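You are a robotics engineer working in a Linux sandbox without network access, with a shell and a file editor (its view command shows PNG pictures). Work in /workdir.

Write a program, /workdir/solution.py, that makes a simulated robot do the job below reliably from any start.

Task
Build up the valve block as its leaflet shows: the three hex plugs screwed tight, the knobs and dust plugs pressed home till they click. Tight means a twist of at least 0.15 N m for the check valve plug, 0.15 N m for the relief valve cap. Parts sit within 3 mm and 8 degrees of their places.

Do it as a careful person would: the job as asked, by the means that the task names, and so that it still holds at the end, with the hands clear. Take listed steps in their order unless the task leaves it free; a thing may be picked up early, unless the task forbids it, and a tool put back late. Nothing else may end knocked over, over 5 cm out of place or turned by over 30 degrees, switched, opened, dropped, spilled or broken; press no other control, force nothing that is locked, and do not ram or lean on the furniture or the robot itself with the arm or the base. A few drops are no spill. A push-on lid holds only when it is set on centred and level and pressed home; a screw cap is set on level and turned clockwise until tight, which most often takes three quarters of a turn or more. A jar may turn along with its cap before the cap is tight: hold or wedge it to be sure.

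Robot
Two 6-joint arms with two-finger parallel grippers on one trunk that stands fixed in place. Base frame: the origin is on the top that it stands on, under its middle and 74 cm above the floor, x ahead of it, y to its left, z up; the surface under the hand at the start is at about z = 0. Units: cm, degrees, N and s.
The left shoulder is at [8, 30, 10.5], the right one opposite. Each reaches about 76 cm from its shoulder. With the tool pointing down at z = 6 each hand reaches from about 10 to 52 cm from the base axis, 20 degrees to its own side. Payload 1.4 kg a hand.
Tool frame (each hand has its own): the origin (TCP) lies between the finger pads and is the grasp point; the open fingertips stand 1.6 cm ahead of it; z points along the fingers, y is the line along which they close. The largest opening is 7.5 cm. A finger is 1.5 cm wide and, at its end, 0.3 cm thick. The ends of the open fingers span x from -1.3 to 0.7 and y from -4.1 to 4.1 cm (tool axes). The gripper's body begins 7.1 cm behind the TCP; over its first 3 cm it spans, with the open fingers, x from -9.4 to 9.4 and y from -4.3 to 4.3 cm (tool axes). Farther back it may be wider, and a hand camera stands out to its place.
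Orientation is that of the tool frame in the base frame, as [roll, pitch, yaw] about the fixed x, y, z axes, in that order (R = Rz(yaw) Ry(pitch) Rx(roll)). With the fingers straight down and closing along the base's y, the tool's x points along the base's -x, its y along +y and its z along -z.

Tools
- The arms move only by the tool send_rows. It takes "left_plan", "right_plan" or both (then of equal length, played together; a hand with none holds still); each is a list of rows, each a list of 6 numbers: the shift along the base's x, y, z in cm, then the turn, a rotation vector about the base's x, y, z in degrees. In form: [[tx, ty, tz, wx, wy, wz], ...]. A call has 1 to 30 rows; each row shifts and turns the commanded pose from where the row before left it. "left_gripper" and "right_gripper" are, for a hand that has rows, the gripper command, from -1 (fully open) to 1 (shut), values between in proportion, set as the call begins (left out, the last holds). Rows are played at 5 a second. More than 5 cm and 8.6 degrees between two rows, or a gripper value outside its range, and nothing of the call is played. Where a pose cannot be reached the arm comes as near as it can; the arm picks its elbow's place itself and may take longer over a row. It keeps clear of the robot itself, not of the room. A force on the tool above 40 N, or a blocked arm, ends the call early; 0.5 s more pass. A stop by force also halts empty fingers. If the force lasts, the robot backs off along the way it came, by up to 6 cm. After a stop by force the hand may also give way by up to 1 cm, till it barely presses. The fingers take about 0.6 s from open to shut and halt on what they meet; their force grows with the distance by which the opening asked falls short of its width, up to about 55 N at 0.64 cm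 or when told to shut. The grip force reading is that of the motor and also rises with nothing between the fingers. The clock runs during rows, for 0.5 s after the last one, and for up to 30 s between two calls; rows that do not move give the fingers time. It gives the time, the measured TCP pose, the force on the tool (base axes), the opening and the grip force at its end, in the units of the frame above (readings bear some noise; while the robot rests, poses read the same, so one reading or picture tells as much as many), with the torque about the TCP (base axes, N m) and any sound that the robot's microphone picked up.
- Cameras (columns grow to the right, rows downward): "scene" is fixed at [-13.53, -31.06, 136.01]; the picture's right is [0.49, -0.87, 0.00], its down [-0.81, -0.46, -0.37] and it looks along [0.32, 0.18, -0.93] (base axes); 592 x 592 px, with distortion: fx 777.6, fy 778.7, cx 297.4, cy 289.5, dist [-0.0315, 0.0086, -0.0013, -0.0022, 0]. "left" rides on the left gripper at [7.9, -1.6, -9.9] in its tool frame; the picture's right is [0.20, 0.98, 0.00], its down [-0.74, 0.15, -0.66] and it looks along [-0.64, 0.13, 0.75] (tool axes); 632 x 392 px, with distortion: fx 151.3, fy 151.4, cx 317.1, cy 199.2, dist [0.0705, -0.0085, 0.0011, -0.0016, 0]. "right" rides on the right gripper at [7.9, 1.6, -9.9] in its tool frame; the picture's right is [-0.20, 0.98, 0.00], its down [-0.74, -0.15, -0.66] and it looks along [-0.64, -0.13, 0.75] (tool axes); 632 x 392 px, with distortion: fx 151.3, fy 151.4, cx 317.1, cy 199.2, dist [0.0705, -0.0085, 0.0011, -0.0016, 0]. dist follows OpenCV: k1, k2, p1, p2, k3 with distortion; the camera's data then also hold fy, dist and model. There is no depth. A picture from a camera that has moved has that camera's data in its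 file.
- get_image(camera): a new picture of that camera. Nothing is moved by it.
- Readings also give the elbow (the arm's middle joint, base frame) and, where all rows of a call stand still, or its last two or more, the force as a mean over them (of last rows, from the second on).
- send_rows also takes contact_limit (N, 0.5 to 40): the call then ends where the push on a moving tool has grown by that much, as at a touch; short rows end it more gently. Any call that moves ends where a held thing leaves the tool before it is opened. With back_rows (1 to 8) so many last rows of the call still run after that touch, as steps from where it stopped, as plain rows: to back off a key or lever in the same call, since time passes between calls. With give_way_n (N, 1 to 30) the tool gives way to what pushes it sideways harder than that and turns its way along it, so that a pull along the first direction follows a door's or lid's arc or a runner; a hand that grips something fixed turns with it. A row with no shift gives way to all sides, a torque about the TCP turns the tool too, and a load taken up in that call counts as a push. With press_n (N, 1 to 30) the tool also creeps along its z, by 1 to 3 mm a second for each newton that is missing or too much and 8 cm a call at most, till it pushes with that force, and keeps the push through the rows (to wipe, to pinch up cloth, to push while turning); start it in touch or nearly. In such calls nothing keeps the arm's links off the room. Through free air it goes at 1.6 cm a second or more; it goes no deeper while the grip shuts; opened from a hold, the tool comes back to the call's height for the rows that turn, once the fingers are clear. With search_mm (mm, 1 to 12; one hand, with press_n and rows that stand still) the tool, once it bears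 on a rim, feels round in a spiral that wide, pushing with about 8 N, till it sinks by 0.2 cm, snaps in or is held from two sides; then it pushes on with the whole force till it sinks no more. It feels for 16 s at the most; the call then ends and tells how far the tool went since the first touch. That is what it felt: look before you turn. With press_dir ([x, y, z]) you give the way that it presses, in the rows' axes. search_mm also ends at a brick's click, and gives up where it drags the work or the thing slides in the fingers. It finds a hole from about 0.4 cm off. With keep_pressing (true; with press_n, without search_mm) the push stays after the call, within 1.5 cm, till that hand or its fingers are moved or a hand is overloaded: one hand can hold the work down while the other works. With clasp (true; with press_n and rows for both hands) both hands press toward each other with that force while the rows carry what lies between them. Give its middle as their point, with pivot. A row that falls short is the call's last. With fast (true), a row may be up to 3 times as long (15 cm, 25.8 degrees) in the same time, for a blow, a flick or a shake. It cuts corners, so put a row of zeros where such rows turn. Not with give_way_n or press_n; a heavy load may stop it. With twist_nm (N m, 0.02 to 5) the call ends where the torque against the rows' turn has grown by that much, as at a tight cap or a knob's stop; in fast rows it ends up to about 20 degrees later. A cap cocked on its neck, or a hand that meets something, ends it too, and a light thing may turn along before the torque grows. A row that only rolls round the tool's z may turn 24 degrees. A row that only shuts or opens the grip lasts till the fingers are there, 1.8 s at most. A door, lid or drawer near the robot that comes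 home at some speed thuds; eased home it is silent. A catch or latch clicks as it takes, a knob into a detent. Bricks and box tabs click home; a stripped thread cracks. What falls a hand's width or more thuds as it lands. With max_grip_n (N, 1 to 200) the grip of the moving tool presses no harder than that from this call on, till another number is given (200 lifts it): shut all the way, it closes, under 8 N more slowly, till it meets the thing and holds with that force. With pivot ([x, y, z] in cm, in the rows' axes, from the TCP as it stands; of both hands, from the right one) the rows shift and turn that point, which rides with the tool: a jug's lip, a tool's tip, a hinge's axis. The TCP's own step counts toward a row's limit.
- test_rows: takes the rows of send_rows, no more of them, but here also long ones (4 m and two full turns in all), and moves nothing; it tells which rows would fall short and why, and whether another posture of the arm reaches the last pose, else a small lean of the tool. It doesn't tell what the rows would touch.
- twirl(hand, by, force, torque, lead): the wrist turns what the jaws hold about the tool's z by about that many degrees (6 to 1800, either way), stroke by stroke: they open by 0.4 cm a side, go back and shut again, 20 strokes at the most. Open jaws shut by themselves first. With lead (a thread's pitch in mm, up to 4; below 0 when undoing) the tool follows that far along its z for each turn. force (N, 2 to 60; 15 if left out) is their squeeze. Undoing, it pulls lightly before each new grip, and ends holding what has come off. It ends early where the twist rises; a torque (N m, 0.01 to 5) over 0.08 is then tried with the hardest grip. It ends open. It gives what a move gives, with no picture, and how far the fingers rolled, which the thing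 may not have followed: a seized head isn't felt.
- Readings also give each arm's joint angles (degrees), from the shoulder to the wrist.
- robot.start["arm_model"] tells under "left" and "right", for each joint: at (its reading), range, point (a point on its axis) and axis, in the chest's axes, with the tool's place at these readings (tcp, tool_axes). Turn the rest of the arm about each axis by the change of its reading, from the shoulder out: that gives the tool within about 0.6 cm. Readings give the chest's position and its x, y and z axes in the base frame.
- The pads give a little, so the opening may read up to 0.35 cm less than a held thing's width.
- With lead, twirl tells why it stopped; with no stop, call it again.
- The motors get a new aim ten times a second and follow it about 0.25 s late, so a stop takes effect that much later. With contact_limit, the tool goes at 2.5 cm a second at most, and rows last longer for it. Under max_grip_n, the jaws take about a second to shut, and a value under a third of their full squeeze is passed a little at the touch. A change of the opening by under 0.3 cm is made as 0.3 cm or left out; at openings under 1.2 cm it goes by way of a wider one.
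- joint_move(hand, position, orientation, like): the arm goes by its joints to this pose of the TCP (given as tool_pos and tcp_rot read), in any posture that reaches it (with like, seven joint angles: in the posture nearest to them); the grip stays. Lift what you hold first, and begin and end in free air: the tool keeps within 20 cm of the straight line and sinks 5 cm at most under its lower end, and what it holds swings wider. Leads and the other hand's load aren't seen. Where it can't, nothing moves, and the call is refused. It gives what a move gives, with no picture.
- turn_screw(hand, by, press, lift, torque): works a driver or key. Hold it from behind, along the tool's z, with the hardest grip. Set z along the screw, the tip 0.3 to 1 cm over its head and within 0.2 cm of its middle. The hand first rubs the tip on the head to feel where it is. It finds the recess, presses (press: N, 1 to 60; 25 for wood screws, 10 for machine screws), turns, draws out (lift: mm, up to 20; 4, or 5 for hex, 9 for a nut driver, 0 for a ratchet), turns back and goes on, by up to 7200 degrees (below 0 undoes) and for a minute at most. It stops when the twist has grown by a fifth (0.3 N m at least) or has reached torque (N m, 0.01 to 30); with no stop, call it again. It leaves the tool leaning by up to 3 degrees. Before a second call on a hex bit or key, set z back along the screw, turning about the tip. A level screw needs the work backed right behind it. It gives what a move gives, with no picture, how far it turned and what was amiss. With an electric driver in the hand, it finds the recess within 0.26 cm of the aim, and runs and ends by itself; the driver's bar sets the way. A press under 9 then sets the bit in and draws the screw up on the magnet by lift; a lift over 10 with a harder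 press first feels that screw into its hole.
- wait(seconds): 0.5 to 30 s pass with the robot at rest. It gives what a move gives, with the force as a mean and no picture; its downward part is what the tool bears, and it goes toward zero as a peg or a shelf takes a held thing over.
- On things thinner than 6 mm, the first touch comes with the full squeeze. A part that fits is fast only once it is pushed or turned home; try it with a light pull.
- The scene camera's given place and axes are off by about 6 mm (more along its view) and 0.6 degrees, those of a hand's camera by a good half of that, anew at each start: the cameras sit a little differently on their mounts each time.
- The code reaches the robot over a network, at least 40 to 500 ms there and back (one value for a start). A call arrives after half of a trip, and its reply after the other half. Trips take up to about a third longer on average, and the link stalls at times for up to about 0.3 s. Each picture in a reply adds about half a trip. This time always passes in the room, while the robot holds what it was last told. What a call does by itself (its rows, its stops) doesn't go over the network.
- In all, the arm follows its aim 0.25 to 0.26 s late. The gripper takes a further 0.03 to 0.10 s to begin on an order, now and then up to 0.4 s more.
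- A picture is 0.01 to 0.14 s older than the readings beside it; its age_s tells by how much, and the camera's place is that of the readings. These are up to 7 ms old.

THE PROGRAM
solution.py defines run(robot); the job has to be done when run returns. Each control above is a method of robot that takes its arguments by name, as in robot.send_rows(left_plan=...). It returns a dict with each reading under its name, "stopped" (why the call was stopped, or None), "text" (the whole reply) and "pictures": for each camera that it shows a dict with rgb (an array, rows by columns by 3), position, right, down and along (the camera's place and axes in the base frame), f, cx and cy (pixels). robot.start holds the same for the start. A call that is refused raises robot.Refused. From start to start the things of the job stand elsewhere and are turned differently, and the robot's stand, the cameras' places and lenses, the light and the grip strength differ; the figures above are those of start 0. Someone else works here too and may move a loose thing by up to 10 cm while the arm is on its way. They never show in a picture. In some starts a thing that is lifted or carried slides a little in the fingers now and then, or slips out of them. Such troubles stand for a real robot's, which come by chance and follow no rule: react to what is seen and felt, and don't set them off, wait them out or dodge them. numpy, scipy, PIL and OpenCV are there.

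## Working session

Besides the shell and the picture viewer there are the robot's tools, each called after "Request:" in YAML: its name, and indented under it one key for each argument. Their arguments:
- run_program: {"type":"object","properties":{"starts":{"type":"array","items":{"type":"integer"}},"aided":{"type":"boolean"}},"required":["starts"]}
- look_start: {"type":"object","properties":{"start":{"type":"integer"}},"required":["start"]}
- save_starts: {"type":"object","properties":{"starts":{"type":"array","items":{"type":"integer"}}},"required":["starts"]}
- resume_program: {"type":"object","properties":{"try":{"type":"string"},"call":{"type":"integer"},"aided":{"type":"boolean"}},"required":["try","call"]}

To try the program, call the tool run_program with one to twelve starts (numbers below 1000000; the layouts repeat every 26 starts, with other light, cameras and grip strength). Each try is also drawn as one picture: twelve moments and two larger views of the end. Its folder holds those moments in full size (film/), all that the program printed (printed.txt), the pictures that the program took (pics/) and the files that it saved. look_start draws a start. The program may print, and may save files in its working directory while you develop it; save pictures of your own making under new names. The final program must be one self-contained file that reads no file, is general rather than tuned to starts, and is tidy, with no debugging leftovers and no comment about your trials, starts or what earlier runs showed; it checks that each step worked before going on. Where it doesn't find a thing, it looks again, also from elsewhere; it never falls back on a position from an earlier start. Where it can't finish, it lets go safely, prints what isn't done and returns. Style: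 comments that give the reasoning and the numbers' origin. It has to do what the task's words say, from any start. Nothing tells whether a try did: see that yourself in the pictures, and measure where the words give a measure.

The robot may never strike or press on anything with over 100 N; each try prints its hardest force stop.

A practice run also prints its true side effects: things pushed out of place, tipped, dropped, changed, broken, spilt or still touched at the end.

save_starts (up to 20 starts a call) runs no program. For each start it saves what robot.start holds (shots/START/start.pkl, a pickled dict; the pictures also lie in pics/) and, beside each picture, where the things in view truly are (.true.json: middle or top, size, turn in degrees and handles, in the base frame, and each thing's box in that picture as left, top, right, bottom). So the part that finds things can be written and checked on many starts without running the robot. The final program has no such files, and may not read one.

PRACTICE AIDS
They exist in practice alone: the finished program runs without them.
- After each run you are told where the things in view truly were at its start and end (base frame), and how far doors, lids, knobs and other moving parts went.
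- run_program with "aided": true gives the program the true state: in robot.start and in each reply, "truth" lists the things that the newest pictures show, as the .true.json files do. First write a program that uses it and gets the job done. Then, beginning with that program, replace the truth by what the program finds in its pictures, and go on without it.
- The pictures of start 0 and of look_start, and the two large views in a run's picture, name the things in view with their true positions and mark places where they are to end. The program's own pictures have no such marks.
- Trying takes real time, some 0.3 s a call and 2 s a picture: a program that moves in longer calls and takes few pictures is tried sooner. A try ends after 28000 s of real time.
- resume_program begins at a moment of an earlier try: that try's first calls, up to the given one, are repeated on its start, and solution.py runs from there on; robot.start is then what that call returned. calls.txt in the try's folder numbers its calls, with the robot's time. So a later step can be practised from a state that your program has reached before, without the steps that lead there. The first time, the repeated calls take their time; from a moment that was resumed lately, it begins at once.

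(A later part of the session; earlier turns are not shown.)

```bash
cd /workdir && cat src/50_room.py src/55_find.py
```

```text
# ---------------------------------------------------------------------------------------------
# What the hands must keep clear of, and ways round it
# ---------------------------------------------------------------------------------------------

TRAY_TOP = 1.8
TRAY_HALF = np.array([11.0, 9.0, TRAY_TOP])
KIT_HALF = np.array([12.1, 11.6, TRAY_TOP])  # the tray of another kit, which stands to the left
FOOT_HALF = np.array([2.1, BLOCK_HALF[1] + 2.6, 0.8])  # the block's two feet


def box_distance(points, centre, axes, half):
    beyond = np.abs((points - centre) @ axes) - half
    return norm(np.maximum(beyond, 0)) + np.minimum(beyond.max(-1), 0)


def rod_distance(points, centre, axis, radius, half):
    along = (points - centre) @ axis
    aside = norm(points - centre - along[..., None] * axis) - radius
    along = np.abs(along) - half
    return (np.hypot(np.maximum(aside, 0), np.maximum(along, 0))
            + np.minimum(np.maximum(aside, along), 0))


def meets_box(eye, rays, reach, centre, axes, half):
    """Which rays from the eye enter a box within that reach."""
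    rays, eye = rays @ axes, (eye - centre) @ axes
    ends = np.stack([-half - eye, half - eye], -2) / np.where(rays == 0, 1e-9, rays)[..., None, :]
    enter, leave = ends.min(-2).max(-1), ends.max(-2).min(-1)
    return (enter < leave) & (leave > 0) & (enter < reach)


class Room:
    """The bench with all that stands on it, as boxes and rods."""

    def __init__(self, arms):
        self.arms = arms
        self.block = None
        self.trays = []  # (centre, axes, half sizes)
        self.kit = []
        self.parts, self.fitted = [], []  # the loose parts, and those built in
        self.surveyed = False
        # Until the leaflet is found, it is taken to be as near as it could stand.
        self.leaflets = [self.board(43.0, 0.0, 0.0, 120.0)]
        self.random = np.random.default_rng(0)

    @staticmethod
    def board(x, y, heading, half_width):
        """A leaflet on its stand, by the middle of its foot. It leans back by 18 degrees."""
        axes = turn([0, 0, heading]) @ turn([0, 18, 0])
        half = np.array([5.0, half_width, 20.0])
        return np.array([x, y, 0]) + axes @ [half[0], 0, half[2] - 4], axes, half

    def boxes(self):
        boxes = self.trays + self.kit + self.leaflets
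        if not self.surveyed:  # nothing on the bench is taller than a spool in its tray
            boxes = boxes + [(np.zeros(3), np.eye(3), np.array([99, 199, 8.3]))]
        if self.block is not None:
            middle, axes = self.block.origin, self.block.axes
            boxes = boxes + [
                (middle * [1, 1, 0], axes, np.r_[BLOCK_HALF, TOP]),
                (middle * [1, 1, 0], axes, FOOT_HALF),
                (middle + [0, -69, 0], np.eye(3), np.array([99, 20, 99]))]  # the bench's end wall
        return boxes

    def level(self, point):
        """The height of what a part at that place stands on."""
        flat = np.r_[point[:2], 0]
        return max([0.0] + [half[2] for centre, axes, half in self.boxes()
                            if half[2] < 8 and box_distance(flat, centre, axes, half) < 0])

    def unclear(self, view, points, level, grey=False):
        """Where a view cannot tell about parts that stand on that level.

        That is where something is in front, and for grey parts also where grey things are behind.
        """
        way = points - view.eye
        reach, rays = norm(way), unit(way)
        if grey:
            reach = np.maximum(reach, (level - view.eye[2]) / np.minimum(rays[..., 2], -1e-3) + 0.3)
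        unclear = lookup(view.hidden, view.pixel(points)) > 0
        plates = [(arm.base, np.eye(3), np.array([3.9, 10.3, 0.5])) for arm in self.arms]
        for box in self.boxes() + plates:
            if box[2][2] > level + 0.1 and not (grey and any(box is tray for tray in self.trays)):
                unclear |= meets_box(view.eye, rays, reach, box[0], box[1], box[2] + 0.15 * grey)
        for tray in self.trays if grey and level < 1 else ():
            unclear |= meets_box(view.eye, rays, norm(way), *tray)
        for centre, radius in zip(*view.bulk):
            along = rays @ (centre - view.eye)
            unclear |= ((norm(centre - view.eye) ** 2 - along ** 2 < radius ** 2)
                        & (along > 0) & (along < reach + radius * grey))
        return unclear

    def rods(self, skip=()):
        rods = [(np.zeros(3), UP, 5.0, 4.5), (np.array([-1.0, 0, 0]), UP, 3.0, 60.0)]  # the mast
        rods += [(arm.base, UP, 5.0, 13.5) for arm in self.arms]
        for part in self.parts + self.fitted:
            if part not in skip:
                rods += part.rods()
        return rods

    def clearance(self, arm, joints, opening, load=None, skip=(), now=False):
        """The least gap between the arm at these joint angles (any stack) and anything else.

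        The leaflet, the wall and the robot itself are known less well and count as nearer.
        The other arm counts as folded away, unless the question is about now.
        """
        centres, radii = arm.balls(joints, opening, load)
        gap = centres[..., 2].copy()
        for box in self.boxes():
            gap = np.minimum(gap, box_distance(centres, *box) - (0.7 if box[2][2] > 15 else 0))
        low, high = centres.reshape(-1, 3).min(0) - 12, centres.reshape(-1, 3).max(0) + 12
        for rod in self.rods(skip):
            if (low[:2] < rod[0][:2]).all() and (rod[0][:2] < high[:2]).all():
                gap = np.minimum(gap, rod_distance(centres, *rod))
        gap = (gap - radii).min(-1)
        points = arm.chain(joints)[2]
        shoulder, elbow = points[..., 1, None, :], points[..., 2, None, :]
        hand, hand_radii = centres[..., :-4, :], radii[:-4]
        share = np.clip(((hand - shoulder) * (elbow - shoulder)).sum(-1)
                        / norm(elbow - shoulder) ** 2, 0, 1)[..., None]
        gap = np.minimum(gap, (norm(hand - shoulder - share * (elbow - shoulder))
                               - hand_radii - 4.5).min(-1))
        # With the wrist over the arm's own foot, the least error swings the whole arm about.
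        gap = np.minimum(gap, norm((points[..., 4, :] - arm.base)[..., :2]) - 8)
        for other in self.arms:
            if other is not arm:
                for centre, radius in zip(*other.bulk(None if now else other.home)):
                    gap = np.minimum(gap, (norm(centres - centre) - radii - radius - 1.5).min(-1))
        return gap

    def route(self, arm, goal, opening, margin=1.5):
        """Joint angles to pass on the way to a goal.

        The shortest way through a net of random postures; a link is checked only once a
        shortest way uses it.
        """
        start = arm.joints

        def gaps(joints):
            return self.clearance(arm, joints, opening, arm.load, now=True)

        def length(first, second):
            return norm((first - second) * [0.6, 0.6, 0.5, 0.3, 0.3, 0.15])

        ends = gaps(np.array([start, goal]))

        def passable(first, second):
            count = int(length(first, second) / 1.2) + 2
            joints = first + np.linspace(0, 1, count)[:, None] * (second - first)
            # Near either end the arm may be as close to things as it is there.
            needed = np.minimum.reduce([np.full(count, margin)] + [
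                gap - 0.15 + 0.12 * length(joints, end) for gap, end in zip(ends, (start, goal))])
            return (gaps(joints) >= needed).all()

        if passable(start, goal):
            return goal[None]
        for scatter in (0.6, 1.2, 2.0):
            vias = start + self.random.uniform(-0.4, 1.4, (300, 1)).clip(0, 1) * (goal - start)
            vias = vias + self.random.normal(size=(300, 6)) * scatter * [8, 14, 14, 12, 8, 12]
            vias = np.clip(vias, *(arm.limits.T + arm.offsets + [[3], [-3]]))
            nodes = np.vstack([start, goal, vias[gaps(vias) > margin + 0.3][:70]])
            cost = length(nodes[:, None], nodes) + 4
            checked = np.zeros(cost.shape, bool)
            for _ in range(120):
                before = dijkstra(cost, indices=1, return_predecessors=True)[1]
                if before[0] < 0:
                    break
                way = [0]
                while way[-1] != 1:
                    way.append(before[way[-1]])
                for i, j in zip(way, way[1:]):
                    if not checked[i, j] and not passable(nodes[i], nodes[j]):
                        cost[i, j] = cost[j, i] = 0
                        break
                    checked[i, j] = checked[j, i] = True
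                else:
                    return nodes[way[1:]]
        raise Trouble("there is no clear way")
# ---------------------------------------------------------------------------------------------
# Finding the trays, the leaflet and the loose parts
# ---------------------------------------------------------------------------------------------

GREYS = ("steel", "black", "rubber")
SPOOL_HOLE = np.array([8.7, 0.0, 0.0])  # in a tray's frame
PEGS = [np.array([x, y, 0.0]) for x in (-8.7, 2.9) for y in (6.2, -6.2)]


def alike(first, second):
    """Whether two colours can be taken for each other."""
    return first == second or {first, second} <= set(GREYS)


def best_of(find):
    return max(find.values(), key=lambda part: part.gain)


def bench_tint(views, block):
    """The bare bench's hue in one camera's views, taken before and behind the block."""
    spots = block.point([[x, y, -TOP] for x in (-15, -13, -11, 10, 12, 14) for y in range(-14, 15, 2)])
    samples = []
    for view in views:
        pixels = view.pixel(spots[view.holds(spots)])
        samples.append(lookup(log_colours(view.rgb), pixels[lookup(view.hidden, pixels) == 0]))
    return np.median(np.vstack(samples), axis=0)[:2]


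class Plan:
    """A colour map of all views, laid on a level plane and seen from above."""

    STEP = 0.4

    def __init__(self, room, views, colour, height):
        self.corner = np.array([4.0, room.block.origin[1] - 50])
        x, y = np.meshgrid(np.arange(0, 58, self.STEP), np.arange(0, 120, self.STEP))
        points = np.stack([x + self.corner[0], y + self.corner[1], np.full(x.shape, height)], -1)
        total, self.weight = np.zeros(x.shape), np.zeros(x.shape)
        for view in views:
            way = points - view.eye
            pixels = view.pixel(points)
            seen = view.holds(points) & (lookup(view.hidden, pixels) == 0) & ~meets_box(
                view.eye, unit(way), norm(way), room.block.origin * [1, 1, 0], room.block.axes,
                np.r_[BLOCK_HALF, TOP] + 0.3)
            weight = seen * (way[..., 2] * 400 / norm(way) ** 3) ** 2
            total += weight * lookup(colour_map(view, colour), pixels)
            self.weight += weight
        self.values = total / (self.weight + 1e-9)

    def best_fit(self, points, signs, low, high, headings):
        """The place and heading at which the map is high at some points and low at the others."""
        signed = np.where(self.weight > 0.003, self.values - 0.5, 0).astype(np.float32)
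        first, last = ((np.array(end) - self.corner) / self.STEP for end in (low, high))
        best = (-np.inf,)
        for heading in headings:
            cells = np.round((points @ turn([0, 0, heading]).T)[:, :2] / self.STEP).astype(int)
            half = np.abs(cells).max(0)
            kernel = np.zeros(2 * half[::-1] + 1, np.float32)
            np.add.at(kernel, tuple((cells + half).T[::-1]), signs)
            score = cv2.filter2D(signed, -1, kernel, borderType=cv2.BORDER_CONSTANT)
            score = score[int(first[1]):int(last[1]), int(first[0]):int(last[0])]
            cell = np.array(np.unravel_index(score.argmax(), score.shape)[::-1]) + first.astype(int)
            best = max(best, (score.max() / len(points), *(cell * self.STEP + self.corner), heading))
        return best[1:]


def tray_outline(half):
    outline = Outline()
    for side in (0, 1):
        normal, along = np.eye(3)[side], np.eye(3)[1 - side]
        run = np.linspace(-1, 1, 30)[:, None] * (half[1 - side] - 0.6) * along + TRAY_TOP * UP
        for sign in (-1, 1):
            outline.add(run + sign * half[side] * normal, along, sign * normal, "wood")
    return outline


def fit_tray(views, half, place):
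    """A tray as a box, its edges fitted to all views from a rough place (x, y, heading)."""
    outline, place = tray_outline(half), np.array(place, float)

    def posed(trial):
        return outline.posed(np.r_[trial[:2], 0], turn([0, 0, trial[2]]))

    for reach in (6, 3, 2):
        now, edges = posed(place), []
        for view in views:
            found, normal, contrast = now.search(view, reach)
            use = (view.holds(now.points) & (lookup(view.hidden, found) == 0) & (contrast > 0.06)
                   & (norm(now.points - view.eye) < 36))
            if use.any():
                edges.append((view, use, found[use], normal[use]))

        def misfit(trial):
            points = posed(trial).points
            return np.concatenate([(trial - place) * 0.3] + [
                ((view.pixel(points[use]) - found) * normal).sum(1)
                for view, use, found, normal in edges])

        place = least_squares(misfit, place, loss="cauchy", f_scale=reach / 3).x
    return np.r_[place[:2], 0], turn([0, 0, place[2]]), half


def find_furniture(room, views):
    """Puts the three trays and the two leaflets into the room."""
    y = room.block.origin[1]
    wood, trays = Plan(room, views, "wood", TRAY_TOP), []
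    for half, low, high in ((TRAY_HALF, 15, 36), (TRAY_HALF, -40, -15), (KIT_HALF, 46, 62)):
        outline = tray_outline(half)
        gaps = np.array([-2.0, -1.2, -0.4, 0.4, 1.2, 2.0])
        points = outline.points + gaps[:, None, None] * outline.outward
        place = wood.best_fit(points.reshape(-1, 3), np.repeat(-np.sign(gaps), len(outline.points)),
                              (18, y + low), (44, y + high), np.arange(-24, 25, 2))
        trays.append(fit_tray(views, half, place))
    room.trays, (middle, axes, half) = trays[:2], trays[2]
    # The other kit's parts are low along its near side, with tall shafts farther off.
    room.kit = [trays[2], (middle, axes, np.r_[half[:2] - 0.7, 4.0]),
                (middle + axes @ [0, 7, 0], axes, np.array([half[0], 6.0, 10.5]))]
    gaps = np.array([-2.0, -1.2, -0.4, 0.4, 1.2, 2.0])
    foot = np.array([[gap, side, 0] for gap in gaps for side in np.linspace(-20.5, 20.5, 60)])
    place = Plan(room, views, "pale", 0.0).best_fit(foot, np.sign(foot[:, 0]), (38, y - 14),
                                                    (58, y + 14), np.arange(-16, 17, 1))
    room.leaflets = [room.board(*place, 22.0), room.board(middle[0] + 15, middle[1] + 22, 0, 26.0)]
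    room.surveyed = True


class Finder:
    """Keeps the room's list of loose parts true to the pictures.

    A find is a spot where something lies, with the best reading of it for each kind it may be.
    """

    def __init__(self, room):
        self.room = room
        self.finds = []
        self.loose = {kind: kind.count for kind in KINDS}

    def share_out(self):
        """Gives the kinds that are still loose to the finds that they fit best."""
        slots = [kind for kind, count in self.loose.items() for _ in range(count)]
        worth = np.array([[find[kind].gain * find[kind].match if kind in find else 0
                           for kind in slots] for find in self.finds])
        worth = worth.reshape(len(self.finds), len(slots))
        self.room.parts = [self.finds[i][slots[j]] for i, j
                           in zip(*linear_sum_assignment(worth, maximize=True)) if worth[i, j] > 0]

    def patches(self, views, centre, level, colour, half, most=3, skip=None):
        """Cuts of the views that show a place best, with what cannot be told there blanked."""
        grey = colour in GREYS and level < TOP - 0.5
        probes = centre + np.vstack([np.zeros(3), 0.7 * circle(6)])
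        worth = []
        for view in views:
            way = centre - view.eye
            if norm(way) < 40 and view.holds(centre, 3):
                clear = 1 - self.room.unclear(view, probes, level, grey).mean()
                if clear > 0.5:
                    worth.append((clear / norm(way), view))
        patches = []
        for _, view in sorted(worth, key=lambda pair: -pair[0])[:most]:
            patch = Patch(view, centre, half, 0.12)
            coarse = self.room.unclear(view, patch.points[::2, ::2], level, grey)
            patch.known *= 1 - cv2.resize(coarse.astype(np.float32), patch.known.shape)
            for part in self.room.parts + self.room.fitted:
                way = part.centre - view.eye
                near = norm(np.cross(unit(way), patch.ray)) * patch.range < half + part.kind.length
                if part is not skip and near and (alike(part.kind.colour, colour)
                                                  or norm(way) < patch.range):
                    patch.hide(part)
            patches.append(patch)
        return patches

    def identify(self, views, spot, level, kinds, skip=None):
        """For each of these kinds that may lie at a spot, the pose that fits the views best."""
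        half = max(np.hypot(kind.length / 2, kind.radius) for kind in kinds) + 0.6
        patches = self.patches(views, np.r_[spot[:2], level + 1.1], level, kinds[0].colour, half,
                               skip=skip)
        find, shifts = {}, square(1.0, 0.1)

        def ranked(kind, axes, patches):
            parts = [best_place(patches, Part(kind, np.r_[spot[:2], level + kind.depth(axis)], axis),
                                shifts) for axis in axes]
            # Parts mostly stand upright, so any other pose has to fit clearly better.
            return sorted(parts, key=lambda part: -part.gain * (1 if part.axis[2] > 0.99 else 0.93))

        for kind in kinds if patches else ():
            likely = ranked(kind, kind.resting_axes(), patches[:1])[:5]
            part = ranked(kind, [part.axis for part in likely] + [UP] * (0 in kind.rests), patches)[0]
            if abs(part.axis[2]) < 0.99:
                part = ranked(kind, turn(np.outer(range(-15, 16, 5), UP)) @ part.axis, patches)[0]
            find[kind] = part
        best = max([part.gain for part in find.values()], default=0)
        return {kind: part for kind, part in find.items()
                if part.gain > 0.6 * best and part.match > 0.2}

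    def locate(self, views, part, reach=1.0, most=3):
        """A part whose height and axis are known, at the level shift that fits the views best."""
        half = np.hypot(part.kind.length / 2, part.kind.radius) + 0.3
        patches = self.patches(views, part.centre, self.room.level(part.centre), part.kind.colour,
                               half, most, part)
        return best_place(patches, part, square(reach, reach / 15)) if patches else None

    def shows(self, view, part):
        """Whether nothing keeps a view from showing a part that lies there."""
        return bool(self.patches([view], part.centre, self.room.level(part.centre),
                                 part.kind.colour, 0.0, skip=part))

    def forget(self, part):
        self.finds = [find for find in self.finds if part not in find.values()]
        self.share_out()

    def recheck(self, part, view):
        """What a fresh view makes of a known part: the part anew, or None where it is gone."""
        old = next(find for find in self.finds if part in find.values())
        level = self.room.level(part.centre)
        if part.perched:
            find = {part.kind: self.locate([view], part)}
            find[part.kind].perched = True
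        else:
            kinds = [kind for kind in self.wanted() if alike(kind.colour, part.kind.colour)]
            kinds = list(dict.fromkeys([part.kind] + kinds))
            find = self.identify([view], part.centre, level, kinds, part)
            if find and norm((best_of(find).centre - part.centre)[:2]) < 0.8 and part.views:
                find = self.identify([view] + part.views, part.centre, level, kinds, part)
        self.finds = [other for other in self.finds if other is not old]
        if find and best_of(find).match > 0.12:
            self.finds.append(find)
        self.share_out()
        for fresh in find.values():
            if fresh in self.room.parts:
                fresh.centre = self.locate([view], fresh, 0.6).centre
                return fresh
        return None

    def in_hand(self, arm, view):
        """The held part as the hand's own camera shows it; the pads leave it little freedom."""
        held, kind = arm.load, arm.load.kind
        patch = Patch(arm.in_tool(view), held.centre, np.hypot(kind.length / 2, kind.radius), 0.08)
        patch.known *= 1 - patch.cut(np.float32(hand_mask(arm, arm.width, 1)))
        level = np.linalg.inv(arm.pose()[1])
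        shifts = square(0.6, 0.03)
        if kind not in RINGS:  # between the pads it cannot be off to the side
            shifts = np.outer(np.arange(-0.7, 0.71, 0.02), level @ unit(np.cross(
                arm.pose()[1][:, 1], UP)))
        else:
            shifts = shifts @ level.T
        return best_place([patch], held, shifts)

    def seeds(self, view):
        """Spots (colour, place, level) at which the view shows something of a part's size."""
        for colour in ("red", "blue", "green", "yellow", "black", "steel"):
            mask = ((colour_map(view, colour) > 0.55) & (view.hidden == 0)).astype(np.uint8)
            _, _, stats, centres = cv2.connectedComponentsWithStats(mask)
            for area, pixel in zip(stats[1:, cv2.CC_STAT_AREA], centres[1:]):
                if not 8 <= area < 4000:
                    continue
                rays = view.ray(pixel + np.array([[0, 0], [1, 0], [0, 1]]))
                solid = norm(np.cross(rays[1] - rays[0], rays[2] - rays[0]))
                for level in (0.0, TRAY_TOP):
                    spot = view.ground(pixel, level + 1.1)
                    size = area * solid * norm(spot - view.eye) ** 2
                    if (0.35 < size < 18 and norm(spot - view.eye) < 36 and spot[0] > -2
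                            and abs(self.room.level(spot) - level) < 1 and not self.off_limits(spot)
                            and not self.room.unclear(view, spot[None], level, colour in GREYS)[0]):
                        yield colour, spot, self.room.level(spot)

    def off_limits(self, spot):
        return any(box_distance(spot * [1, 1, 0], *box) < 0
                   for box in self.room.kit[:1] + self.room.leaflets)

    def explained(self, view, colour, spot):
        """Whether a known find of that colour lies on the view's ray through a spot."""
        ray = unit(spot - view.eye)
        for part in [best_of(find) for find in self.finds] + self.room.fitted:
            aside = norm(np.cross(part.balls()[:, :3] - view.eye, ray)).min()
            if alike(part.kind.colour, colour) and aside < part.kind.radius + 0.2:
                return True
        return False

    def wanted(self):
        """The kinds that may lie about. Spools and O-rings leave their trays only by accident."""
        return [kind for kind in KINDS if self.loose[kind] > sum(
            part.kind is kind and part.perched for part in self.room.parts)]

    def discover(self, views):
        """Adds the things that the views show and the list does not hold yet."""
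        wanted = self.wanted()
        tried = []
        for view in views:
            for colour, spot, level in self.seeds(view):
                kinds = [kind for kind in wanted if alike(kind.colour, colour)]
                if kinds and not self.explained(view, colour, spot) and not any(
                        norm(spot - entry[2]) < 0.7 and alike(colour, entry[1]) for entry in tried):
                    tried.append((view, colour, spot, self.identify(views, spot, level, kinds)))
        tried = [entry for entry in tried if entry[3]]
        tried.sort(key=lambda entry: -best_of(entry[3]).gain * best_of(entry[3]).match)
        for view, colour, spot, find in tried:
            if not self.explained(view, colour, spot) and all(
                    norm(best_of(find).centre - best_of(other).centre) > 1.2
                    for other in self.finds):
                self.finds.append(find)
        self.share_out()

    def look_in_trays(self, views):
        """Spools stand in a hole of their tray, and O-rings hang on its pegs."""
        for middle, axes, _ in self.room.trays:
            places = [(SPOOL, SPOOL_HOLE, 0.6)] + [(kind, peg, 2.6) for peg in PEGS for kind in RINGS]
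            for kind, place, foot in places:
                spot = middle + axes @ place + (foot + kind.length / 2) * UP
                part = self.locate(views, Part(kind, spot), 0.8)
                if kind is SPOOL and (part is None or part.match < 0.15):
                    part = Part(kind, spot)  # it is hard to see, and too tall to risk missing it
                    part.gain = part.match = 0.15
                if part is not None and part.match >= 0.15:
                    part.perched = True
                    self.finds.append({kind: part})
        self.share_out()
```

```bash
cd /workdir && cat src/60_look.py dev/job.py dev/harness.py build.sh res.sh dev/lib.py
```

```text
# ---------------------------------------------------------------------------------------------
# Getting about and getting one's bearings
# ---------------------------------------------------------------------------------------------


def aimed(heading, tilt=0.0, roll=0.0):
    """Tool axes: turned about the vertical, the fingertips tilted away from the hand's camera."""
    heading, tilt, roll = (np.asarray(angle, float)[..., None] for angle in (heading, tilt, roll))
    return turn(heading * UP) @ turn(tilt * [0, -1, 0]) @ turn(roll * [1, 0, 0]) @ DOWN


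class Bench:
    """The two arms in their room: how they get about, and how they find out where they are."""

    def __init__(self, robot):
        self.robot = robot
        self.arms = [Arm(robot, "left"), Arm(robot, "right")]
        self.room = Room(self.arms)
        self.sightings = []
        self.views = []
        self.able = []  # the arms that are calibrated

    @property
    def block(self):
        return self.room.block

    def make_room(self, arm):
        for other in self.arms:
            if other is not arm and np.abs(other.joints - other.home).max() > 6:
                other.follow(self.room.route(other, other.home, other.width), speed=25, rest=1)

    def travel(self, arm, goal, opening=None, rest=4):
        self.make_room(arm)
        path = self.room.route(arm, goal, max(arm.width, opening or 0))
        if not arm.follow(path, speed=15 if arm.load else 25, rest=rest, opening=opening):
            raise Trouble(f"the {arm.hand} arm did not get there")

    def snap(self, arm):
        """A hand's picture, with what its own hand and the rest of the robot hide in it."""
        return self.furnish(arm.picture())

    def furnish(self, view):
        view.hidden = hand_mask(view.arm, view.opening)
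        bulks = [[column[4 * (arm is view.arm):] for column in arm.bulk()] for arm in self.arms]
        mast = [np.outer([0, 4, 8, 12, 16, 20], UP), np.array([5.6, 5.6, 3.5, 3.5, 3.5, 3.5])]
        view.bulk = [np.concatenate(column) for column in zip(mast, *bulks)]
        return view

    def lookouts(self, arm, low, high, count=500, heights=(12, 16)):
        """Random postures in free air, with the TCP over that part of the bench."""
        random = self.room.random
        points = np.c_[random.uniform(low, high, (count, 2)), random.uniform(*heights, count)]
        outward = np.degrees(np.arctan2(*(points - arm.base).T[1::-1]))
        axes = turn(outward[:, None] * UP) @ turn(random.uniform(0, 30, (count, 1)) * [0, -1, 0])
        axes = axes @ aimed(random.uniform(-105, 105, count), 0, random.uniform(-8, 8, count))
        joints, reached = arm.solve(points, axes)
        joints = joints[reached]
        return joints[self.room.clearance(arm, joints, WIDE) > 1.5] if len(joints) else joints

    def sight(self, view, reaches=(4, 2.5, 1.5), spread=(0.15, 0.4)):
        """Fits a hand's view to the block, and learns from it. None if the block is not seen."""
        fitted, agree, share = self.block.fit(view, view.hidden, reaches, spread)
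        if agree < 60 or share < 0.5:
            return None
        self.sightings.append((view.arm, view.motors, self.block.local(fitted.eye),
                               self.block.axes.T @ fitted.axes))
        return fitted

    def find_mount(self, arm):
        views = []
        for opening in (WIDE, 0.0, 2.8):
            arm.hold(5, opening)
            views.append(arm.picture())
        fit_mount(arm, views)

    def calibrate_arm(self, arm):
        """Looks at the block from six unlike postures and fits the joints' offsets to that."""
        middle = self.block.origin[:2]
        postures = self.lookouts(arm, middle - [16, 22], middle + [12, 22], 900)
        hidden = hand_mask(arm, WIDE)
        worth = np.array([self.block.in_sight(view, hidden).sum()
                          / max(norm(view.eye - self.block.origin), 17) ** 2
                          for view in map(arm.view_from, postures)])
        if (worth > 0.2).sum() < 6:
            return False
        postures = postures[worth >= max(0.2, np.sort(worth)[-40:][0])]
        visited, good = [arm.joints], 0
        for _ in range(12):
            apart = np.min([norm((postures - joints) * [1, 1, 1, 1, 1, 0.4])
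                            for joints in visited], axis=0)
            goal = postures[apart.argmax() if good else apart.argmin() if len(visited) == 1
                            else self.room.random.integers(len(postures))]
            visited.append(goal)
            self.travel(arm, goal, WIDE)
            view = self.snap(arm)
            self.views.append(view)
            if not (good and self.sight(view, (7, 5, 3, 2, 1.5), (0.5, 1.0))):
                found = spot_block(view, hidden)
                if found is None:
                    continue
                block, fitted = found
                self.sightings.append((arm, view.motors, block.local(fitted.eye),
                                       block.axes.T @ fitted.axes))
            calibrate(self.arms, self.block, self.sightings)
            good += 1
            if good == 6:
                break
        return good >= 3

    def find_block(self):
        """The block, roughly: from the pictures at hand, or else by looking about."""
        found = spot_block(View(self.robot.start["pictures"]["scene"]))
        for attempt in range(16):
            if found:
                return found[0]
            arm = self.arms[attempt % 2]
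            postures = self.lookouts(arm, [14, -40], [30, 40], 200)
            target = [26, (0, -10, 10, -25, -20, 25, 30, -35)[attempt // 2], TOP]
            hidden = hand_mask(arm, WIDE)
            probe = Block(*target[:2], 0)
            worth = [probe.in_sight(view, hidden).sum() / max(norm(view.eye - target), 24) ** 2
                     for view in map(arm.view_from, postures)]
            self.travel(arm, postures[np.argmax(worth)], WIDE)
            found = spot_block(arm.picture(), hidden)
        raise Trouble("the block was not found")

    def bearings(self):
        for arm in self.arms:
            self.find_mount(arm)
        self.room.block = self.find_block()
        for arm in sorted(self.arms, key=lambda arm: norm(arm.base - self.block.origin)):
            if self.calibrate_arm(arm):
                self.able.append(arm)
        for view in self.views:
            view.eye, view.axes = view.arm.camera(view.motors + view.arm.offsets)
        for arm in self.able:
            arm.tint = bench_tint([view for view in self.views if view.arm is arm], self.block)
        self.views = [view for view in self.views if view.arm in self.able]
        for view in self.views:
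            view.cache.clear()

    def ground_seen(self, view, hidden, cells):
        """Which cells of the bench a view shows from near enough and steeply enough."""
        way = cells - view.eye
        good = view.holds(cells, 12) & (norm(way) < 33) & (-way[:, 2] > 0.55 * norm(way))
        good &= lookup(hidden, view.pixel(cells)) == 0
        for share in (0.3, 0.65, 1.0):  # the block may be in the way
            point = cells - way * share * (TOP - cells[:, 2:]) / -way[:, 2:]
            good &= (np.abs(self.block.local(point)[:, :2]) > BLOCK_HALF + 0.2).any(1)
        return good

    def survey(self, middle=None, radius=np.inf, views=()):
        """Yields new views till they and the given ones show that part of the bench."""
        x, y = np.meshgrid(np.arange(2, 52, 1.5), np.arange(-47, 43, 1.5) + self.block.origin[1])
        cells = np.c_[x.ravel(), y.ravel(), np.ones(x.size)]
        cells = cells[(np.abs(self.block.local(cells)[:, :2]) > BLOCK_HALF + 0.8).any(1)]
        if middle is None:
            cells = cells[cells[:, 0] > 4]
        else:
            cells = cells[norm((cells - middle)[:, :2]) < radius]
        for arm in self.arms:
            cells = cells[norm(cells - arm.base) > 6]
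        if not len(cells):
            return
        unseen = np.ones(len(cells), bool)
        hidden = {arm: hand_mask(arm, WIDE, 8) for arm in self.able}
        for view in views:
            unseen &= ~self.ground_seen(view, hidden[view.arm], cells)
        nearest = np.array([norm(cells - arm.base) for arm in self.able]).argmin(0)
        for arm in sorted(self.able, key=lambda arm: -norm(arm.joints - arm.home)):
            own = nearest == self.able.index(arm)
            if (own & unseen).sum() < 3:
                continue
            postures = self.lookouts(arm, cells[own, :2].min(0) - 10, cells[own, :2].max(0) + 10,
                                     800)
            sees = np.array([self.ground_seen(arm.view_from(joints), hidden[arm], cells)
                             for joints in postures]).reshape(-1, len(cells))
            while (gain := (sees & unseen & own).sum(1)).max(initial=0) >= 3:
                best = (gain / (norm(postures - arm.joints) + 300)).argmax()
                self.travel(arm, postures[best], WIDE)
                view = self.snap(arm)
                unseen &= ~(self.ground_seen(view, hidden[arm], cells) | sees[best])
                yield view

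    def look_at(self, part, unlike=()):
        """A near view of a part from a free posture, if possible from another side than these."""
        level, grey = self.room.level(part.centre), part.kind.colour in GREYS
        probes = part.centre + np.vstack([np.zeros(3), part.kind.radius * circle(6)])
        options = []
        for arm in self.able:
            hidden = hand_mask(arm, WIDE, 6)
            for joints in self.lookouts(arm, part.centre[:2] - 14, part.centre[:2] + 14, 300,
                                        (level + 5, 14)):
                view = arm.view_from(joints)
                view.hidden, view.bulk = hidden, ((), ())
                way = view.eye - part.centre
                if view.holds(probes, 25).all():
                    clear = 1 - self.room.unclear(view, probes, level, grey).mean()
                    fresh = min([0.8] + [norm(unit(way) - unit(other.eye - part.centre))
                                         for other in unlike])
                    options.append((clear ** 3 * (0.3 + fresh) / max(norm(way), 15), arm, joints))
        if not options:
            raise Trouble(f"there is no view of the {part.kind.name}")
        _, arm, joints = max(options, key=lambda option: option[0])
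        self.travel(arm, joints, WIDE)
        return self.snap(arm)
# ---- tracing of the real job (dev only)
def _t(p,name,lim=99):
    T=[t for t in (_STATE['truth'] or []) if name.endswith(t['name'])]
    t=min(T,key=lambda t:norm(p-t['centre'])) if T else None
    return t if t is not None and norm(p-t['centre'])<lim else None
def _s(x):
    if isinstance(x,Part): return f"<{x.kind.name} {np.round(x.centre,2)} t{tilt_of(x.axis):.0f} g{x.gain:.1f} m{x.match:.2f}>"
    if isinstance(x,Arm): return x.hand
    if isinstance(x,Seat): return f"[{x.kind.name} {x.bore[1]:+.1f}]"
    if isinstance(x,Grip): return f"grip({x.arm.hand} tilt {tilt_of(-x.axes[:,2]):.0f} op {x.opening:.1f} direct {x.direct} q {np.round(x.joints[0])})"
    if isinstance(x,View): return f"pic{getattr(x,'number','')}"
    if isinstance(x,Kind): return x.name
    if isinstance(x,(tuple,list)): return ' '.join(_s(y) for y in x[:6])
    if isinstance(x,np.ndarray): return str(np.round(x,2)) if x.size<=3 else ''
    return str(x)[:120]
def _trace(cls,name,after=None,before=None,quiet=False):
    f=cls.__dict__.get(name)
    if f is None: return
    def g(self,*a,**k):
        if before: before(self,*a)
        try: r=f(self,*a,**k)
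        except Trouble as e:
            if not hasattr(e,'seen'): note('  !!',name,type(e).__name__,e); e.seen=1
            raise
        x=after(self,r,*a) if after else ''
        if not quiet: note('  '+name,_s(a),'->',_s(r),'|',x if x is not None else '')
        return r
    setattr(cls,name,g)
def _vs(part):
    t=part and _t(part.centre,part.kind.name,12)
    return t and f"truth-belief {np.round(t['centre']-part.centre,2)} tilt {t['tilt']}"
def _held(job,arm,err=0):
    if arm.load is None: return ''
    p,A=arm.pose(); c=arm.load.posed(p,A).centre+err; t=_t(c,arm.load.kind.name,4)
    return f"pic{_STATE['pics']} w {arm.width} "+(f"truth-belief(tool) {np.round((t['centre']-c)@A,2)} tilt {t['tilt']}" if t else '')
_snap=Bench.snap
def _sn(self,arm):
    v=_snap(self,arm); d=_VIEWS[-1]
    d.update(load=None if arm.load is None else (arm.load.kind.name,arm.load.centre.copy(),arm.load.axis.copy()),why=[f.name for f in _tb.extract_stack()[-7:-1] if f.name!='g'],
             parts=[(p.kind.name,p.centre.copy(),p.axis.copy(),p.perched) for p in self.room.parts],fitted=[(p.kind.name,p.centre.copy()) for p in self.room.fitted],seat=_STATE.get('seat'))
    return v
Bench.snap=_sn
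def _fit0(job,seat):
    _STATE['seat']=(seat.kind.name,seat.bore); note('FIT',_s(seat),'cpu',round(_time.process_time()))
    if SNAPS: save(job,_s(seat))
def _fit1(job,r,seat):
    t=_t(seat.part().centre,seat.kind.name,5); return f"pic{_STATE['pics']} "+(f"truth {np.round(t['centre']-seat.part().centre,2)} tilt {t['tilt']}" if t else 'no truth')
_trace(Job,'fit',_fit1,_fit0)
_trace(Job,'tighten',lambda j,r,seat:(j.snap(max(j.arms,key=lambda a:norm(a.joints-a.home))) and _fit1(j,r,seat)))
_trace(Job,'is_tight',lambda j,r,arm:(j.twist(arm),arm.width))
_trace(Job,'hover',lambda j,r,arm,seat:_held(j,arm,r[1]))
_trace(Job,'lower'); _trace(Job,'press_home'); _trace(Job,'recover',before=lambda j,*a:note('  RECOVER'),quiet=True)
_trace(Handler,'plan_grip'); _trace(Handler,'set_down'); _trace(Handler,'search',before=lambda j,*a:note('  SEARCH',_s(a)))
_trace(Handler,'take',lambda j,r,grip,part:_held(j,grip.arm)); _trace(Bench,'look_at'); _trace(Bench,'travel',quiet=True); _trace(Handler,'fetch',quiet=True)
_trace(Finder,'recheck',lambda f,r,part,view:_vs(r or part))
_trace(Finder,'in_hand',lambda f,r,arm,view:f"shift {np.round(r.centre-arm.load.centre,2)}")
_trace(Arm,'push',lambda a,r,*x:(a.load.posed(*a.pose()).at(0).round(2).tolist(),a.reply[a.hand+'_wrist_force'],a.reply.get('heard'),a.width))
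_h=Job.height
def _hh(arm,error):
    r=_h(arm,error); note('    height',r,arm.load.posed(*arm.pose()).at(0)+error,arm.reply[arm.hand+'_wrist_force'],arm.reply.get('heard') or ''); return r
Job.height=staticmethod(_hh)
_send=Arm.send
def _sd(self,*a,**k):
    try: return _send(self,*a,**k)
    finally:
        r=self.reply
        if r['stopped'] and 'torque grew' not in r['stopped'] or 'out of reach' in r['text']: note('    STOP',self.hand,r['stopped'],[l for l in r['text'].split('\n') if 'reach' in l])
        if r.get('heard'): note('    heard',r['heard'])
Arm.send=_sd
SNAPS=True
def _prep(job,r): 
    keep(job); note('block',job.block.origin,'able',[a.hand for a in job.able],'cpu',round(_time.process_time()))
    for p in job.room.parts: note('   ',_s(p))
_trace(Job,'prepare',_prep,quiet=True)
def _main(robot):
    if 'RESUME' in globals():
        job=load(robot,*RESUME); keep(job)
        try: job.build(); print('built')
        except Trouble as e: print('Not done:',e)
        job.stand_back()
    else: _run(robot)
# ---- dev harness (not part of the final program)
import pickle as _pickle, traceback as _tb, time as _time, os as _os
np.set_printoptions(linewidth=200,suppress=True,precision=2)
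_LOG=[]; _NOTES=[]; _STATE={'calls':0,'pics':0,'truth':None,'time':0}
def note(*a):
    _NOTES.append(f"[{_STATE['calls']} p{_STATE['pics']} {_STATE['time']:.0f}s] "+' '.join(str(np.round(x,2)) if isinstance(x,(float,np.floating,np.ndarray)) else str(x) for x in a))
class Recorder:
    def __init__(s,r): s._r=r; s.start=r.start; s.Refused=r.Refused
    def __getattr__(s,name):
        if name.startswith('_'): raise AttributeError(name)
        f=getattr(s._r,name)
        def call(**k):
            r=f(**k); _STATE['calls']+=1
            q=dict(r); q['pictures']={c:{a:b for a,b in p.items() if a!='rgb'} for c,p in r.get('pictures',{}).items()}
            if name=='get_image': _STATE['pics']+=1
            if r.get('truth'): _STATE['truth']=r['truth']
            _STATE['time']=r.get('time',_STATE['time']) or _STATE['time']
            _LOG.append((name,k,q)); return r
        return call
_VIEWS=[]
_picture=Arm.picture
def _pic(self):
    v=_picture(self); v.number=_STATE['pics']
    _VIEWS.append(dict(number=v.number,call=_STATE['calls'],hand=self.hand,motors=v.motors.copy(),opening=v.opening,offsets=self.offsets.copy(),mount=self.mount.copy(),eye=v.eye.copy(),axes=v.axes.copy(),truth=_LOG[-1][2].get('truth')))
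    return v
Arm.picture=_pic
_EXTRA={}
def _finish(robot):
    st={k:v for k,v in robot.start.items()}
    _pickle.dump(dict(start=st,log=_LOG,views=_VIEWS,extra=_EXTRA),open('log.pkl','wb'))
    open('notes.txt','w').write('\n'.join(_NOTES)+'\n')
def run(robot):
    r=Recorder(robot); t=_time.process_time()
    try: _main(r)
    except Exception: print(_tb.format_exc()[-1500:]); note(_tb.format_exc())
    print('calls',_STATE['calls'],'pics',_STATE['pics'],'cpu',round(_time.process_time()-t))
    _finish(robot)
_follow=Arm.follow
def _fol(self,path,*a,**k):
    q0=self.joints.copy(); r=_follow(self,path,*a,**k); g=np.asarray(path)[-1]
    _EXTRA.setdefault('moves',[]).append((self.hand,_STATE['calls'],q0,np.asarray(path).copy(),self.joints.copy(),self.leads.copy(),k.get('rest',2)))
    return r
Arm.follow=_fol
# ---- snapshots for resume_program
import types as _types
_ZS={}
class _Z:
    def __init__(s,a): s.b=cv2.imencode('.png',a)[1] if a.ndim==2 else cv2.imencode('.jpg',a,[cv2.IMWRITE_JPEG_QUALITY,97,cv2.IMWRITE_JPEG_SAMPLING_FACTOR,cv2.IMWRITE_JPEG_SAMPLING_FACTOR_444])[1]
class _P(_pickle.Pickler):
    def persistent_id(s,o):
        if isinstance(o,Recorder): return ('robot',)
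        if isinstance(o,Kind): return ('kind',o.name)
        if isinstance(o,type) and globals().get(o.__name__) is o and o.__module__==Kind.__module__: return ('cls',o.__name__)
    def reducer_override(s,o):
        if isinstance(o,_Z): return (cv2.imdecode,(o.b,-1))
        if type(o).__module__==Kind.__module__ and hasattr(o,'__dict__') and not isinstance(o,(type,_types.FunctionType,Exception)):
            d=dict(o.__dict__)
            if isinstance(o,View):
                d['cache']={}
                for key in ('rgb','hidden'):
                    if key in d and not isinstance(d[key],_Z): d[key]=_ZS.setdefault(id(d[key]),(d[key],None))[1] or _ZS.__setitem__(id(d[key]),(d[key],_Z(d[key]))) or _ZS[id(d[key])][1]
            import copyreg
            return (copyreg._reconstructor,(type(o),object,None),d)
        return NotImplemented
class _U(_pickle.Unpickler):
    def persistent_load(s,p):
        if p[0]=='robot': return s.robot
        if p[0]=='kind': return next(k for k in KINDS if k.name==p[1])
        return globals()[p[1]]
_SAVED={}
def save(job,tag=''):
    n=_STATE['calls']+_STATE.get('base',0)
    _P(open(f'snap_{n}.pkl','wb')).dump((job,_TRUTH)); note('SNAP',n,tag)
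def load(robot,run,n):
    u=_U(open(f'/workdir/runs/{run}/snap_{n}.pkl','rb')); u.robot=robot; _STATE['base']=n
    job,t=u.load(); _TRUTH[:]=t; _EXTRA['from']=(run,n); return job
_TRUTH=[]
def keep(b):
    _EXTRA.update(block=(*b.block.origin[:2],b.block.heading),offsets={a.hand:a.offsets for a in b.arms},mount={a.hand:a.mount for a in b.arms},shift={a.hand:a.shift for a in b.arms},tint={a.hand:getattr(a,'tint',None) for a in b.arms})
def truth_parts(b):
    """parts from the truth of all pictures so far, in my frame"""
    off=b.block.origin-[26.3,round(b.block.origin[1]/5)*5,TOP]; T=[]
    for d in _VIEWS:
        for t in d['truth'] or []:
            if not any(t['name']==u['name'] and norm(np.array(t['centre'])-u['centre'])<1 for u in T): T.append(t)
    return T,off
def true_room(b):
    """fills the room's parts from the saved truth (axes of lying parts from the finder)"""
    old=b.room.parts; b.room.parts=[]
    for t in _TRUTH:
        c=np.array(t['centre']); near=min(old,key=lambda p:norm(p.centre-c))
        ks=[k for k in KINDS if k.name.endswith(t['name'])]
        k=near.kind if near.kind in ks else ks[0]
        b.room.parts.append(Part(k,c,UP if t['tilt']<5 or k is BALL else near.axis))
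#!/bin/bash
# usage: build.sh [dev/expN.py]   (no argument: final program)
cd /workdir
python - "$@" <<'P'
import glob,sys
s='\n\n'.join(open(f).read() for f in sorted(glob.glob('src/*.py')))
if len(sys.argv)>1:
    s=s.replace('def run(robot)','def _run(robot)')+'\n\n'+open('dev/harness.py').read()+'\n\n'+''.join(open(f).read()+'\n' for f in sys.argv[1:])
open('solution.py','w').write(s)
compile(s,'solution.py','exec')
P
#!/bin/bash
# usage: res.sh run call [extra.py]  (build for resume_program)
cd /workdir; ./build.sh dev/job.py $3; echo "RESUME=('$1',$2)" >> solution.py
import glob,sys
_src=''.join(open(f).read()+'\n\n' for f in sorted(glob.glob('/workdir/src/*.py')))
open('/workdir/dev/_all.py','w').write(_src)
from _all import *
from util import mont,pics
import pickle
np.set_printoptions(linewidth=200,suppress=True,precision=2)
def start(s): return pickle.load(open(f'/workdir/shots/{s%26}/start.pkl','rb'))
def rpy(a): return Rotation.from_euler('xyz',a,degrees=True).as_matrix()
import os
class Run:
    def __init__(s,name):
        if isinstance(name,tuple): name=f'{name[0]:03d}_start{name[1]}'
        s.name=name; s.dir=f'/workdir/runs/{name}'; s.__dict__.update(pickle.load(open(s.dir+'/log.pkl','rb')))
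        s.files=[f for f in sorted(os.listdir(s.dir+'/pics'),key=lambda f:int(f.split('_')[0])) if f.endswith('.png') and not f.startswith('000_')]
        s.picrep=[e for e in s.log if e[0]=='get_image']; s.files=s.files[len(s.files)-len(s.picrep):]
        e=s.extra
        while 'from' in e:
            d=pickle.load(open(f"/workdir/runs/{e['from'][0]}/log.pkl",'rb')); s.start=d['start']; e=d['extra']
        s.arms={h:Arm(s,h) for h in('left','right')}
        for h,t in s.extra.get('tint',{}).items(): s.arms[h].tint=t
        if 'offsets' in s.extra:
            for h,a in s.arms.items(): a.offsets=s.extra['offsets'][h]; a.mount=s.extra['mount'][h]; a.shift=s.extra.get('shift',{}).get(h,np.zeros(3))
            s.block=Block(*s.extra['block'])
        s.vd={v['number']:v for v in s.views}
    def rgb(s,n): return np.ascontiguousarray(cv2.imread(s.dir+'/pics/'+s.files[n-1])[:,:,::-1])
    def view(s,n,final=True):
        p=dict(list(s.picrep[n-1][2]['pictures'].values())[0]); p['rgb']=s.rgb(n); v=View(p); v.number=n
        if n in s.vd:
            d=s.vd[n]; v.arm=s.arms[d['hand']]; v.motors=d['motors']; v.opening=d['opening']; v.truth=d['truth']
            v.eye,v.axes=v.arm.camera(v.motors+v.arm.offsets) if final else (d['eye'],d['axes'])
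        return v
def crop(v,p,half=2.6,size=110,up=UP):
    """virtual pinhole view centred on p, world-up upright"""
    z=unit(p-v.eye); x=unit(np.cross(z,up)); y=np.cross(z,x); g=np.linspace(-half,half,size)
    P=p+g[None,:,None]*x+g[:,None,None]*y; px=v.pixel(P).astype(np.float32)
    return cv2.remap(v.rgb,px[...,0],px[...,1],cv2.INTER_CUBIC)
def things(r):
    T=[]
    for d in r.views:
        for t in (d['truth'] or []):
            if not any(t['name']==u['name'] and norm(np.array(t['centre'])-u['centre'])<1 for u in T): T.append(t)
    return T
def bench(r):
    """Bench with the run's final calibration and all views furnished"""
    b=Bench.__new__(Bench); b.arms=list(r.arms.values()); b.room=Room(b.arms); b.room.block=r.block; b.views=[]; b.able=b.arms
    for n,d in r.vd.items():
        last=[e for e in r.log[:d['call']] if 'left_tool_pos' in e[2]]
        for a in b.arms:
            if last: a.read(last[-1][2])
        b.views.append(b.furnish(r.view(n)))
    for a in b.arms: a.tint=bench_tint([v for v in b.views if v.arm is a],r.block)
    return b
RUNS=[(9,4),(9,12)]+[(10,s) for s in (26,34,41,43,45,50)]
class _NoRobot:
    def test_rows(s,**k): return {'text':'ok'}
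def snapshot(run,n,cls=None):
    import _all
    class U(pickle.Unpickler):
        def persistent_load(s,p):
            if p[0]=='robot': return _NoRobot()
            if p[0]=='kind': return next(k for k in KINDS if k.name==p[1])
            return getattr(_all,p[1])
    job,t=U(open(f'/workdir/runs/{run}/snap_{n}.pkl','rb')).load()
    return job,t
def show(patch,part,size=150):
    """picture+overlay | colour | edges"""
    im=patch.cut(patch.view.rgb).astype(np.float32); im=np.clip(im*min(150/np.median(im),2.0),0,255); e=patch.clues(part.kind)/patch.step**2
    z=lambda a:cv2.resize(np.clip(a,0,255).astype(np.uint8),(size,size),interpolation=cv2.INTER_CUBIC)
    d=cv2.resize(patch.drawing(part,part.kind.pieces),(size,size),interpolation=cv2.INTER_LINEAR); ed=cv2.Canny((d*100).astype(np.uint8),60,100)>0
    a=z(im); o=a.copy(); o[ed]=(0,255,0)
    c=z(np.dstack([(e[...,0]+part.kind.faint)*255]*2+[(e[...,0]+part.kind.faint)*255*patch.known])); g=z(np.dstack([np.hypot(e[...,1],e[...,2])*255]*3))
    return [a,o,c,g]
_B={}
def scene(rn):
    if rn not in _B:
        r=Run(rn); b=bench(r); V=[v for v in b.views if v.opening>7 and v.eye[2]>14]; find_furniture(b.room,V); _B[rn]=(r,b,V,Finder(b.room))
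    return _B[rn]
```

```bash
cd /workdir && ./build.sh dev/job.py && ls runs | tail -3
```

```text
024_start3
025_start3
026_start3
```

Request:
run_program:
  starts: [3]
  aided: true

```text
start 3: the program ran to its end; ended at 1553 s after 788 calls; force stops 0; side effects: none; picture: runs/027_start3/film.png
truly, at the start (base frame, cm): steel ball middle [33.1, 29.5, 2.8], turned 54.0 degrees; check spring middle [13.4, 30.5, 1.0], turned -95.0 degrees; check valve o-ring middle [20.8, 30.7, 2.9], turned -84.0 degrees; return spring middle [41.0, 12.7, 1.1], turned 79.0 degrees; valve spool middle [38.7, 26.5, 4.5], turned -84.0 degrees; steel ball middle [48.9, -26.3, 1.0], turned -39.0 degrees; check spring middle [40.7, -38.2, 1.0], turned -169.0 degrees; check valve o-ring middle [19.1, -31.6, 2.9], turned -93.0 degrees; return spring middle [33.6, 6.7, 1.1], turned -5.0 degrees; valve spool middle [36.8, -26.4, 4.5], turned -93.0 degrees; relief poppet middle [25.7, 22.5, 2.7], turned 32.0 degrees; relief spring middle [47.1, 27.1, 1.4], turned -50.0 degrees; relief valve o-ring middle [30.7, -32.3, 2.9], turned -93.0 degrees; check valve plug middle [34.5, -12.4, 1.4], turned 74.0 degrees; spool knob middle [32.1, 24.3, 3.1], turned 170.0 degrees; check valve plug middle [24.3, -40.5, 1.4], turned -85.0 degrees
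truly, at the end (base frame, cm): valve spool middle [28.7, 3.1, 6.7], turned -134.0 degrees; valve spool middle [28.7, -3.5, 6.7], turned -51.0 degrees; check valve plug middle [23.6, 6.4, 6.6], turned 136.0 degrees; spool knob middle [28.7, 3.1, 10.7], turned -130.0 degrees; dust plug middle [28.7, 9.3, 6.7], turned 91.0 degrees; check valve plug middle [23.6, -6.8, 6.6], turned -8.0 degrees; spool knob middle [28.7, -3.5, 10.7], turned -176.0 degrees; dust plug middle [28.7, -9.7, 6.7], turned -142.0 degrees; relief valve cap middle [23.6, -0.2, 6.8], turned -93.0 degrees; plain bush middle [24.2, 43.3, 2.6], turned -90.0 degrees; valve parts board middle [28.2, -26.1, 1.5], turned -93.0 degrees; plain bush middle [24.2, 49.5, 2.6], turned -90.0 degrees; blind bush middle [30.4, 43.3, 1.6], turned -90.0 degrees; flanged bush middle [30.4, 49.5, 1.6], turned -90.0 degrees; shaft cap middle [36.4, 43.3, 2.5], turned -90.0 degrees; dowel pin middle [24.2, 55.7, 3.0], turned -90.0 degrees
The valve block is built up.
calls 788 pics 114 cpu 41
```

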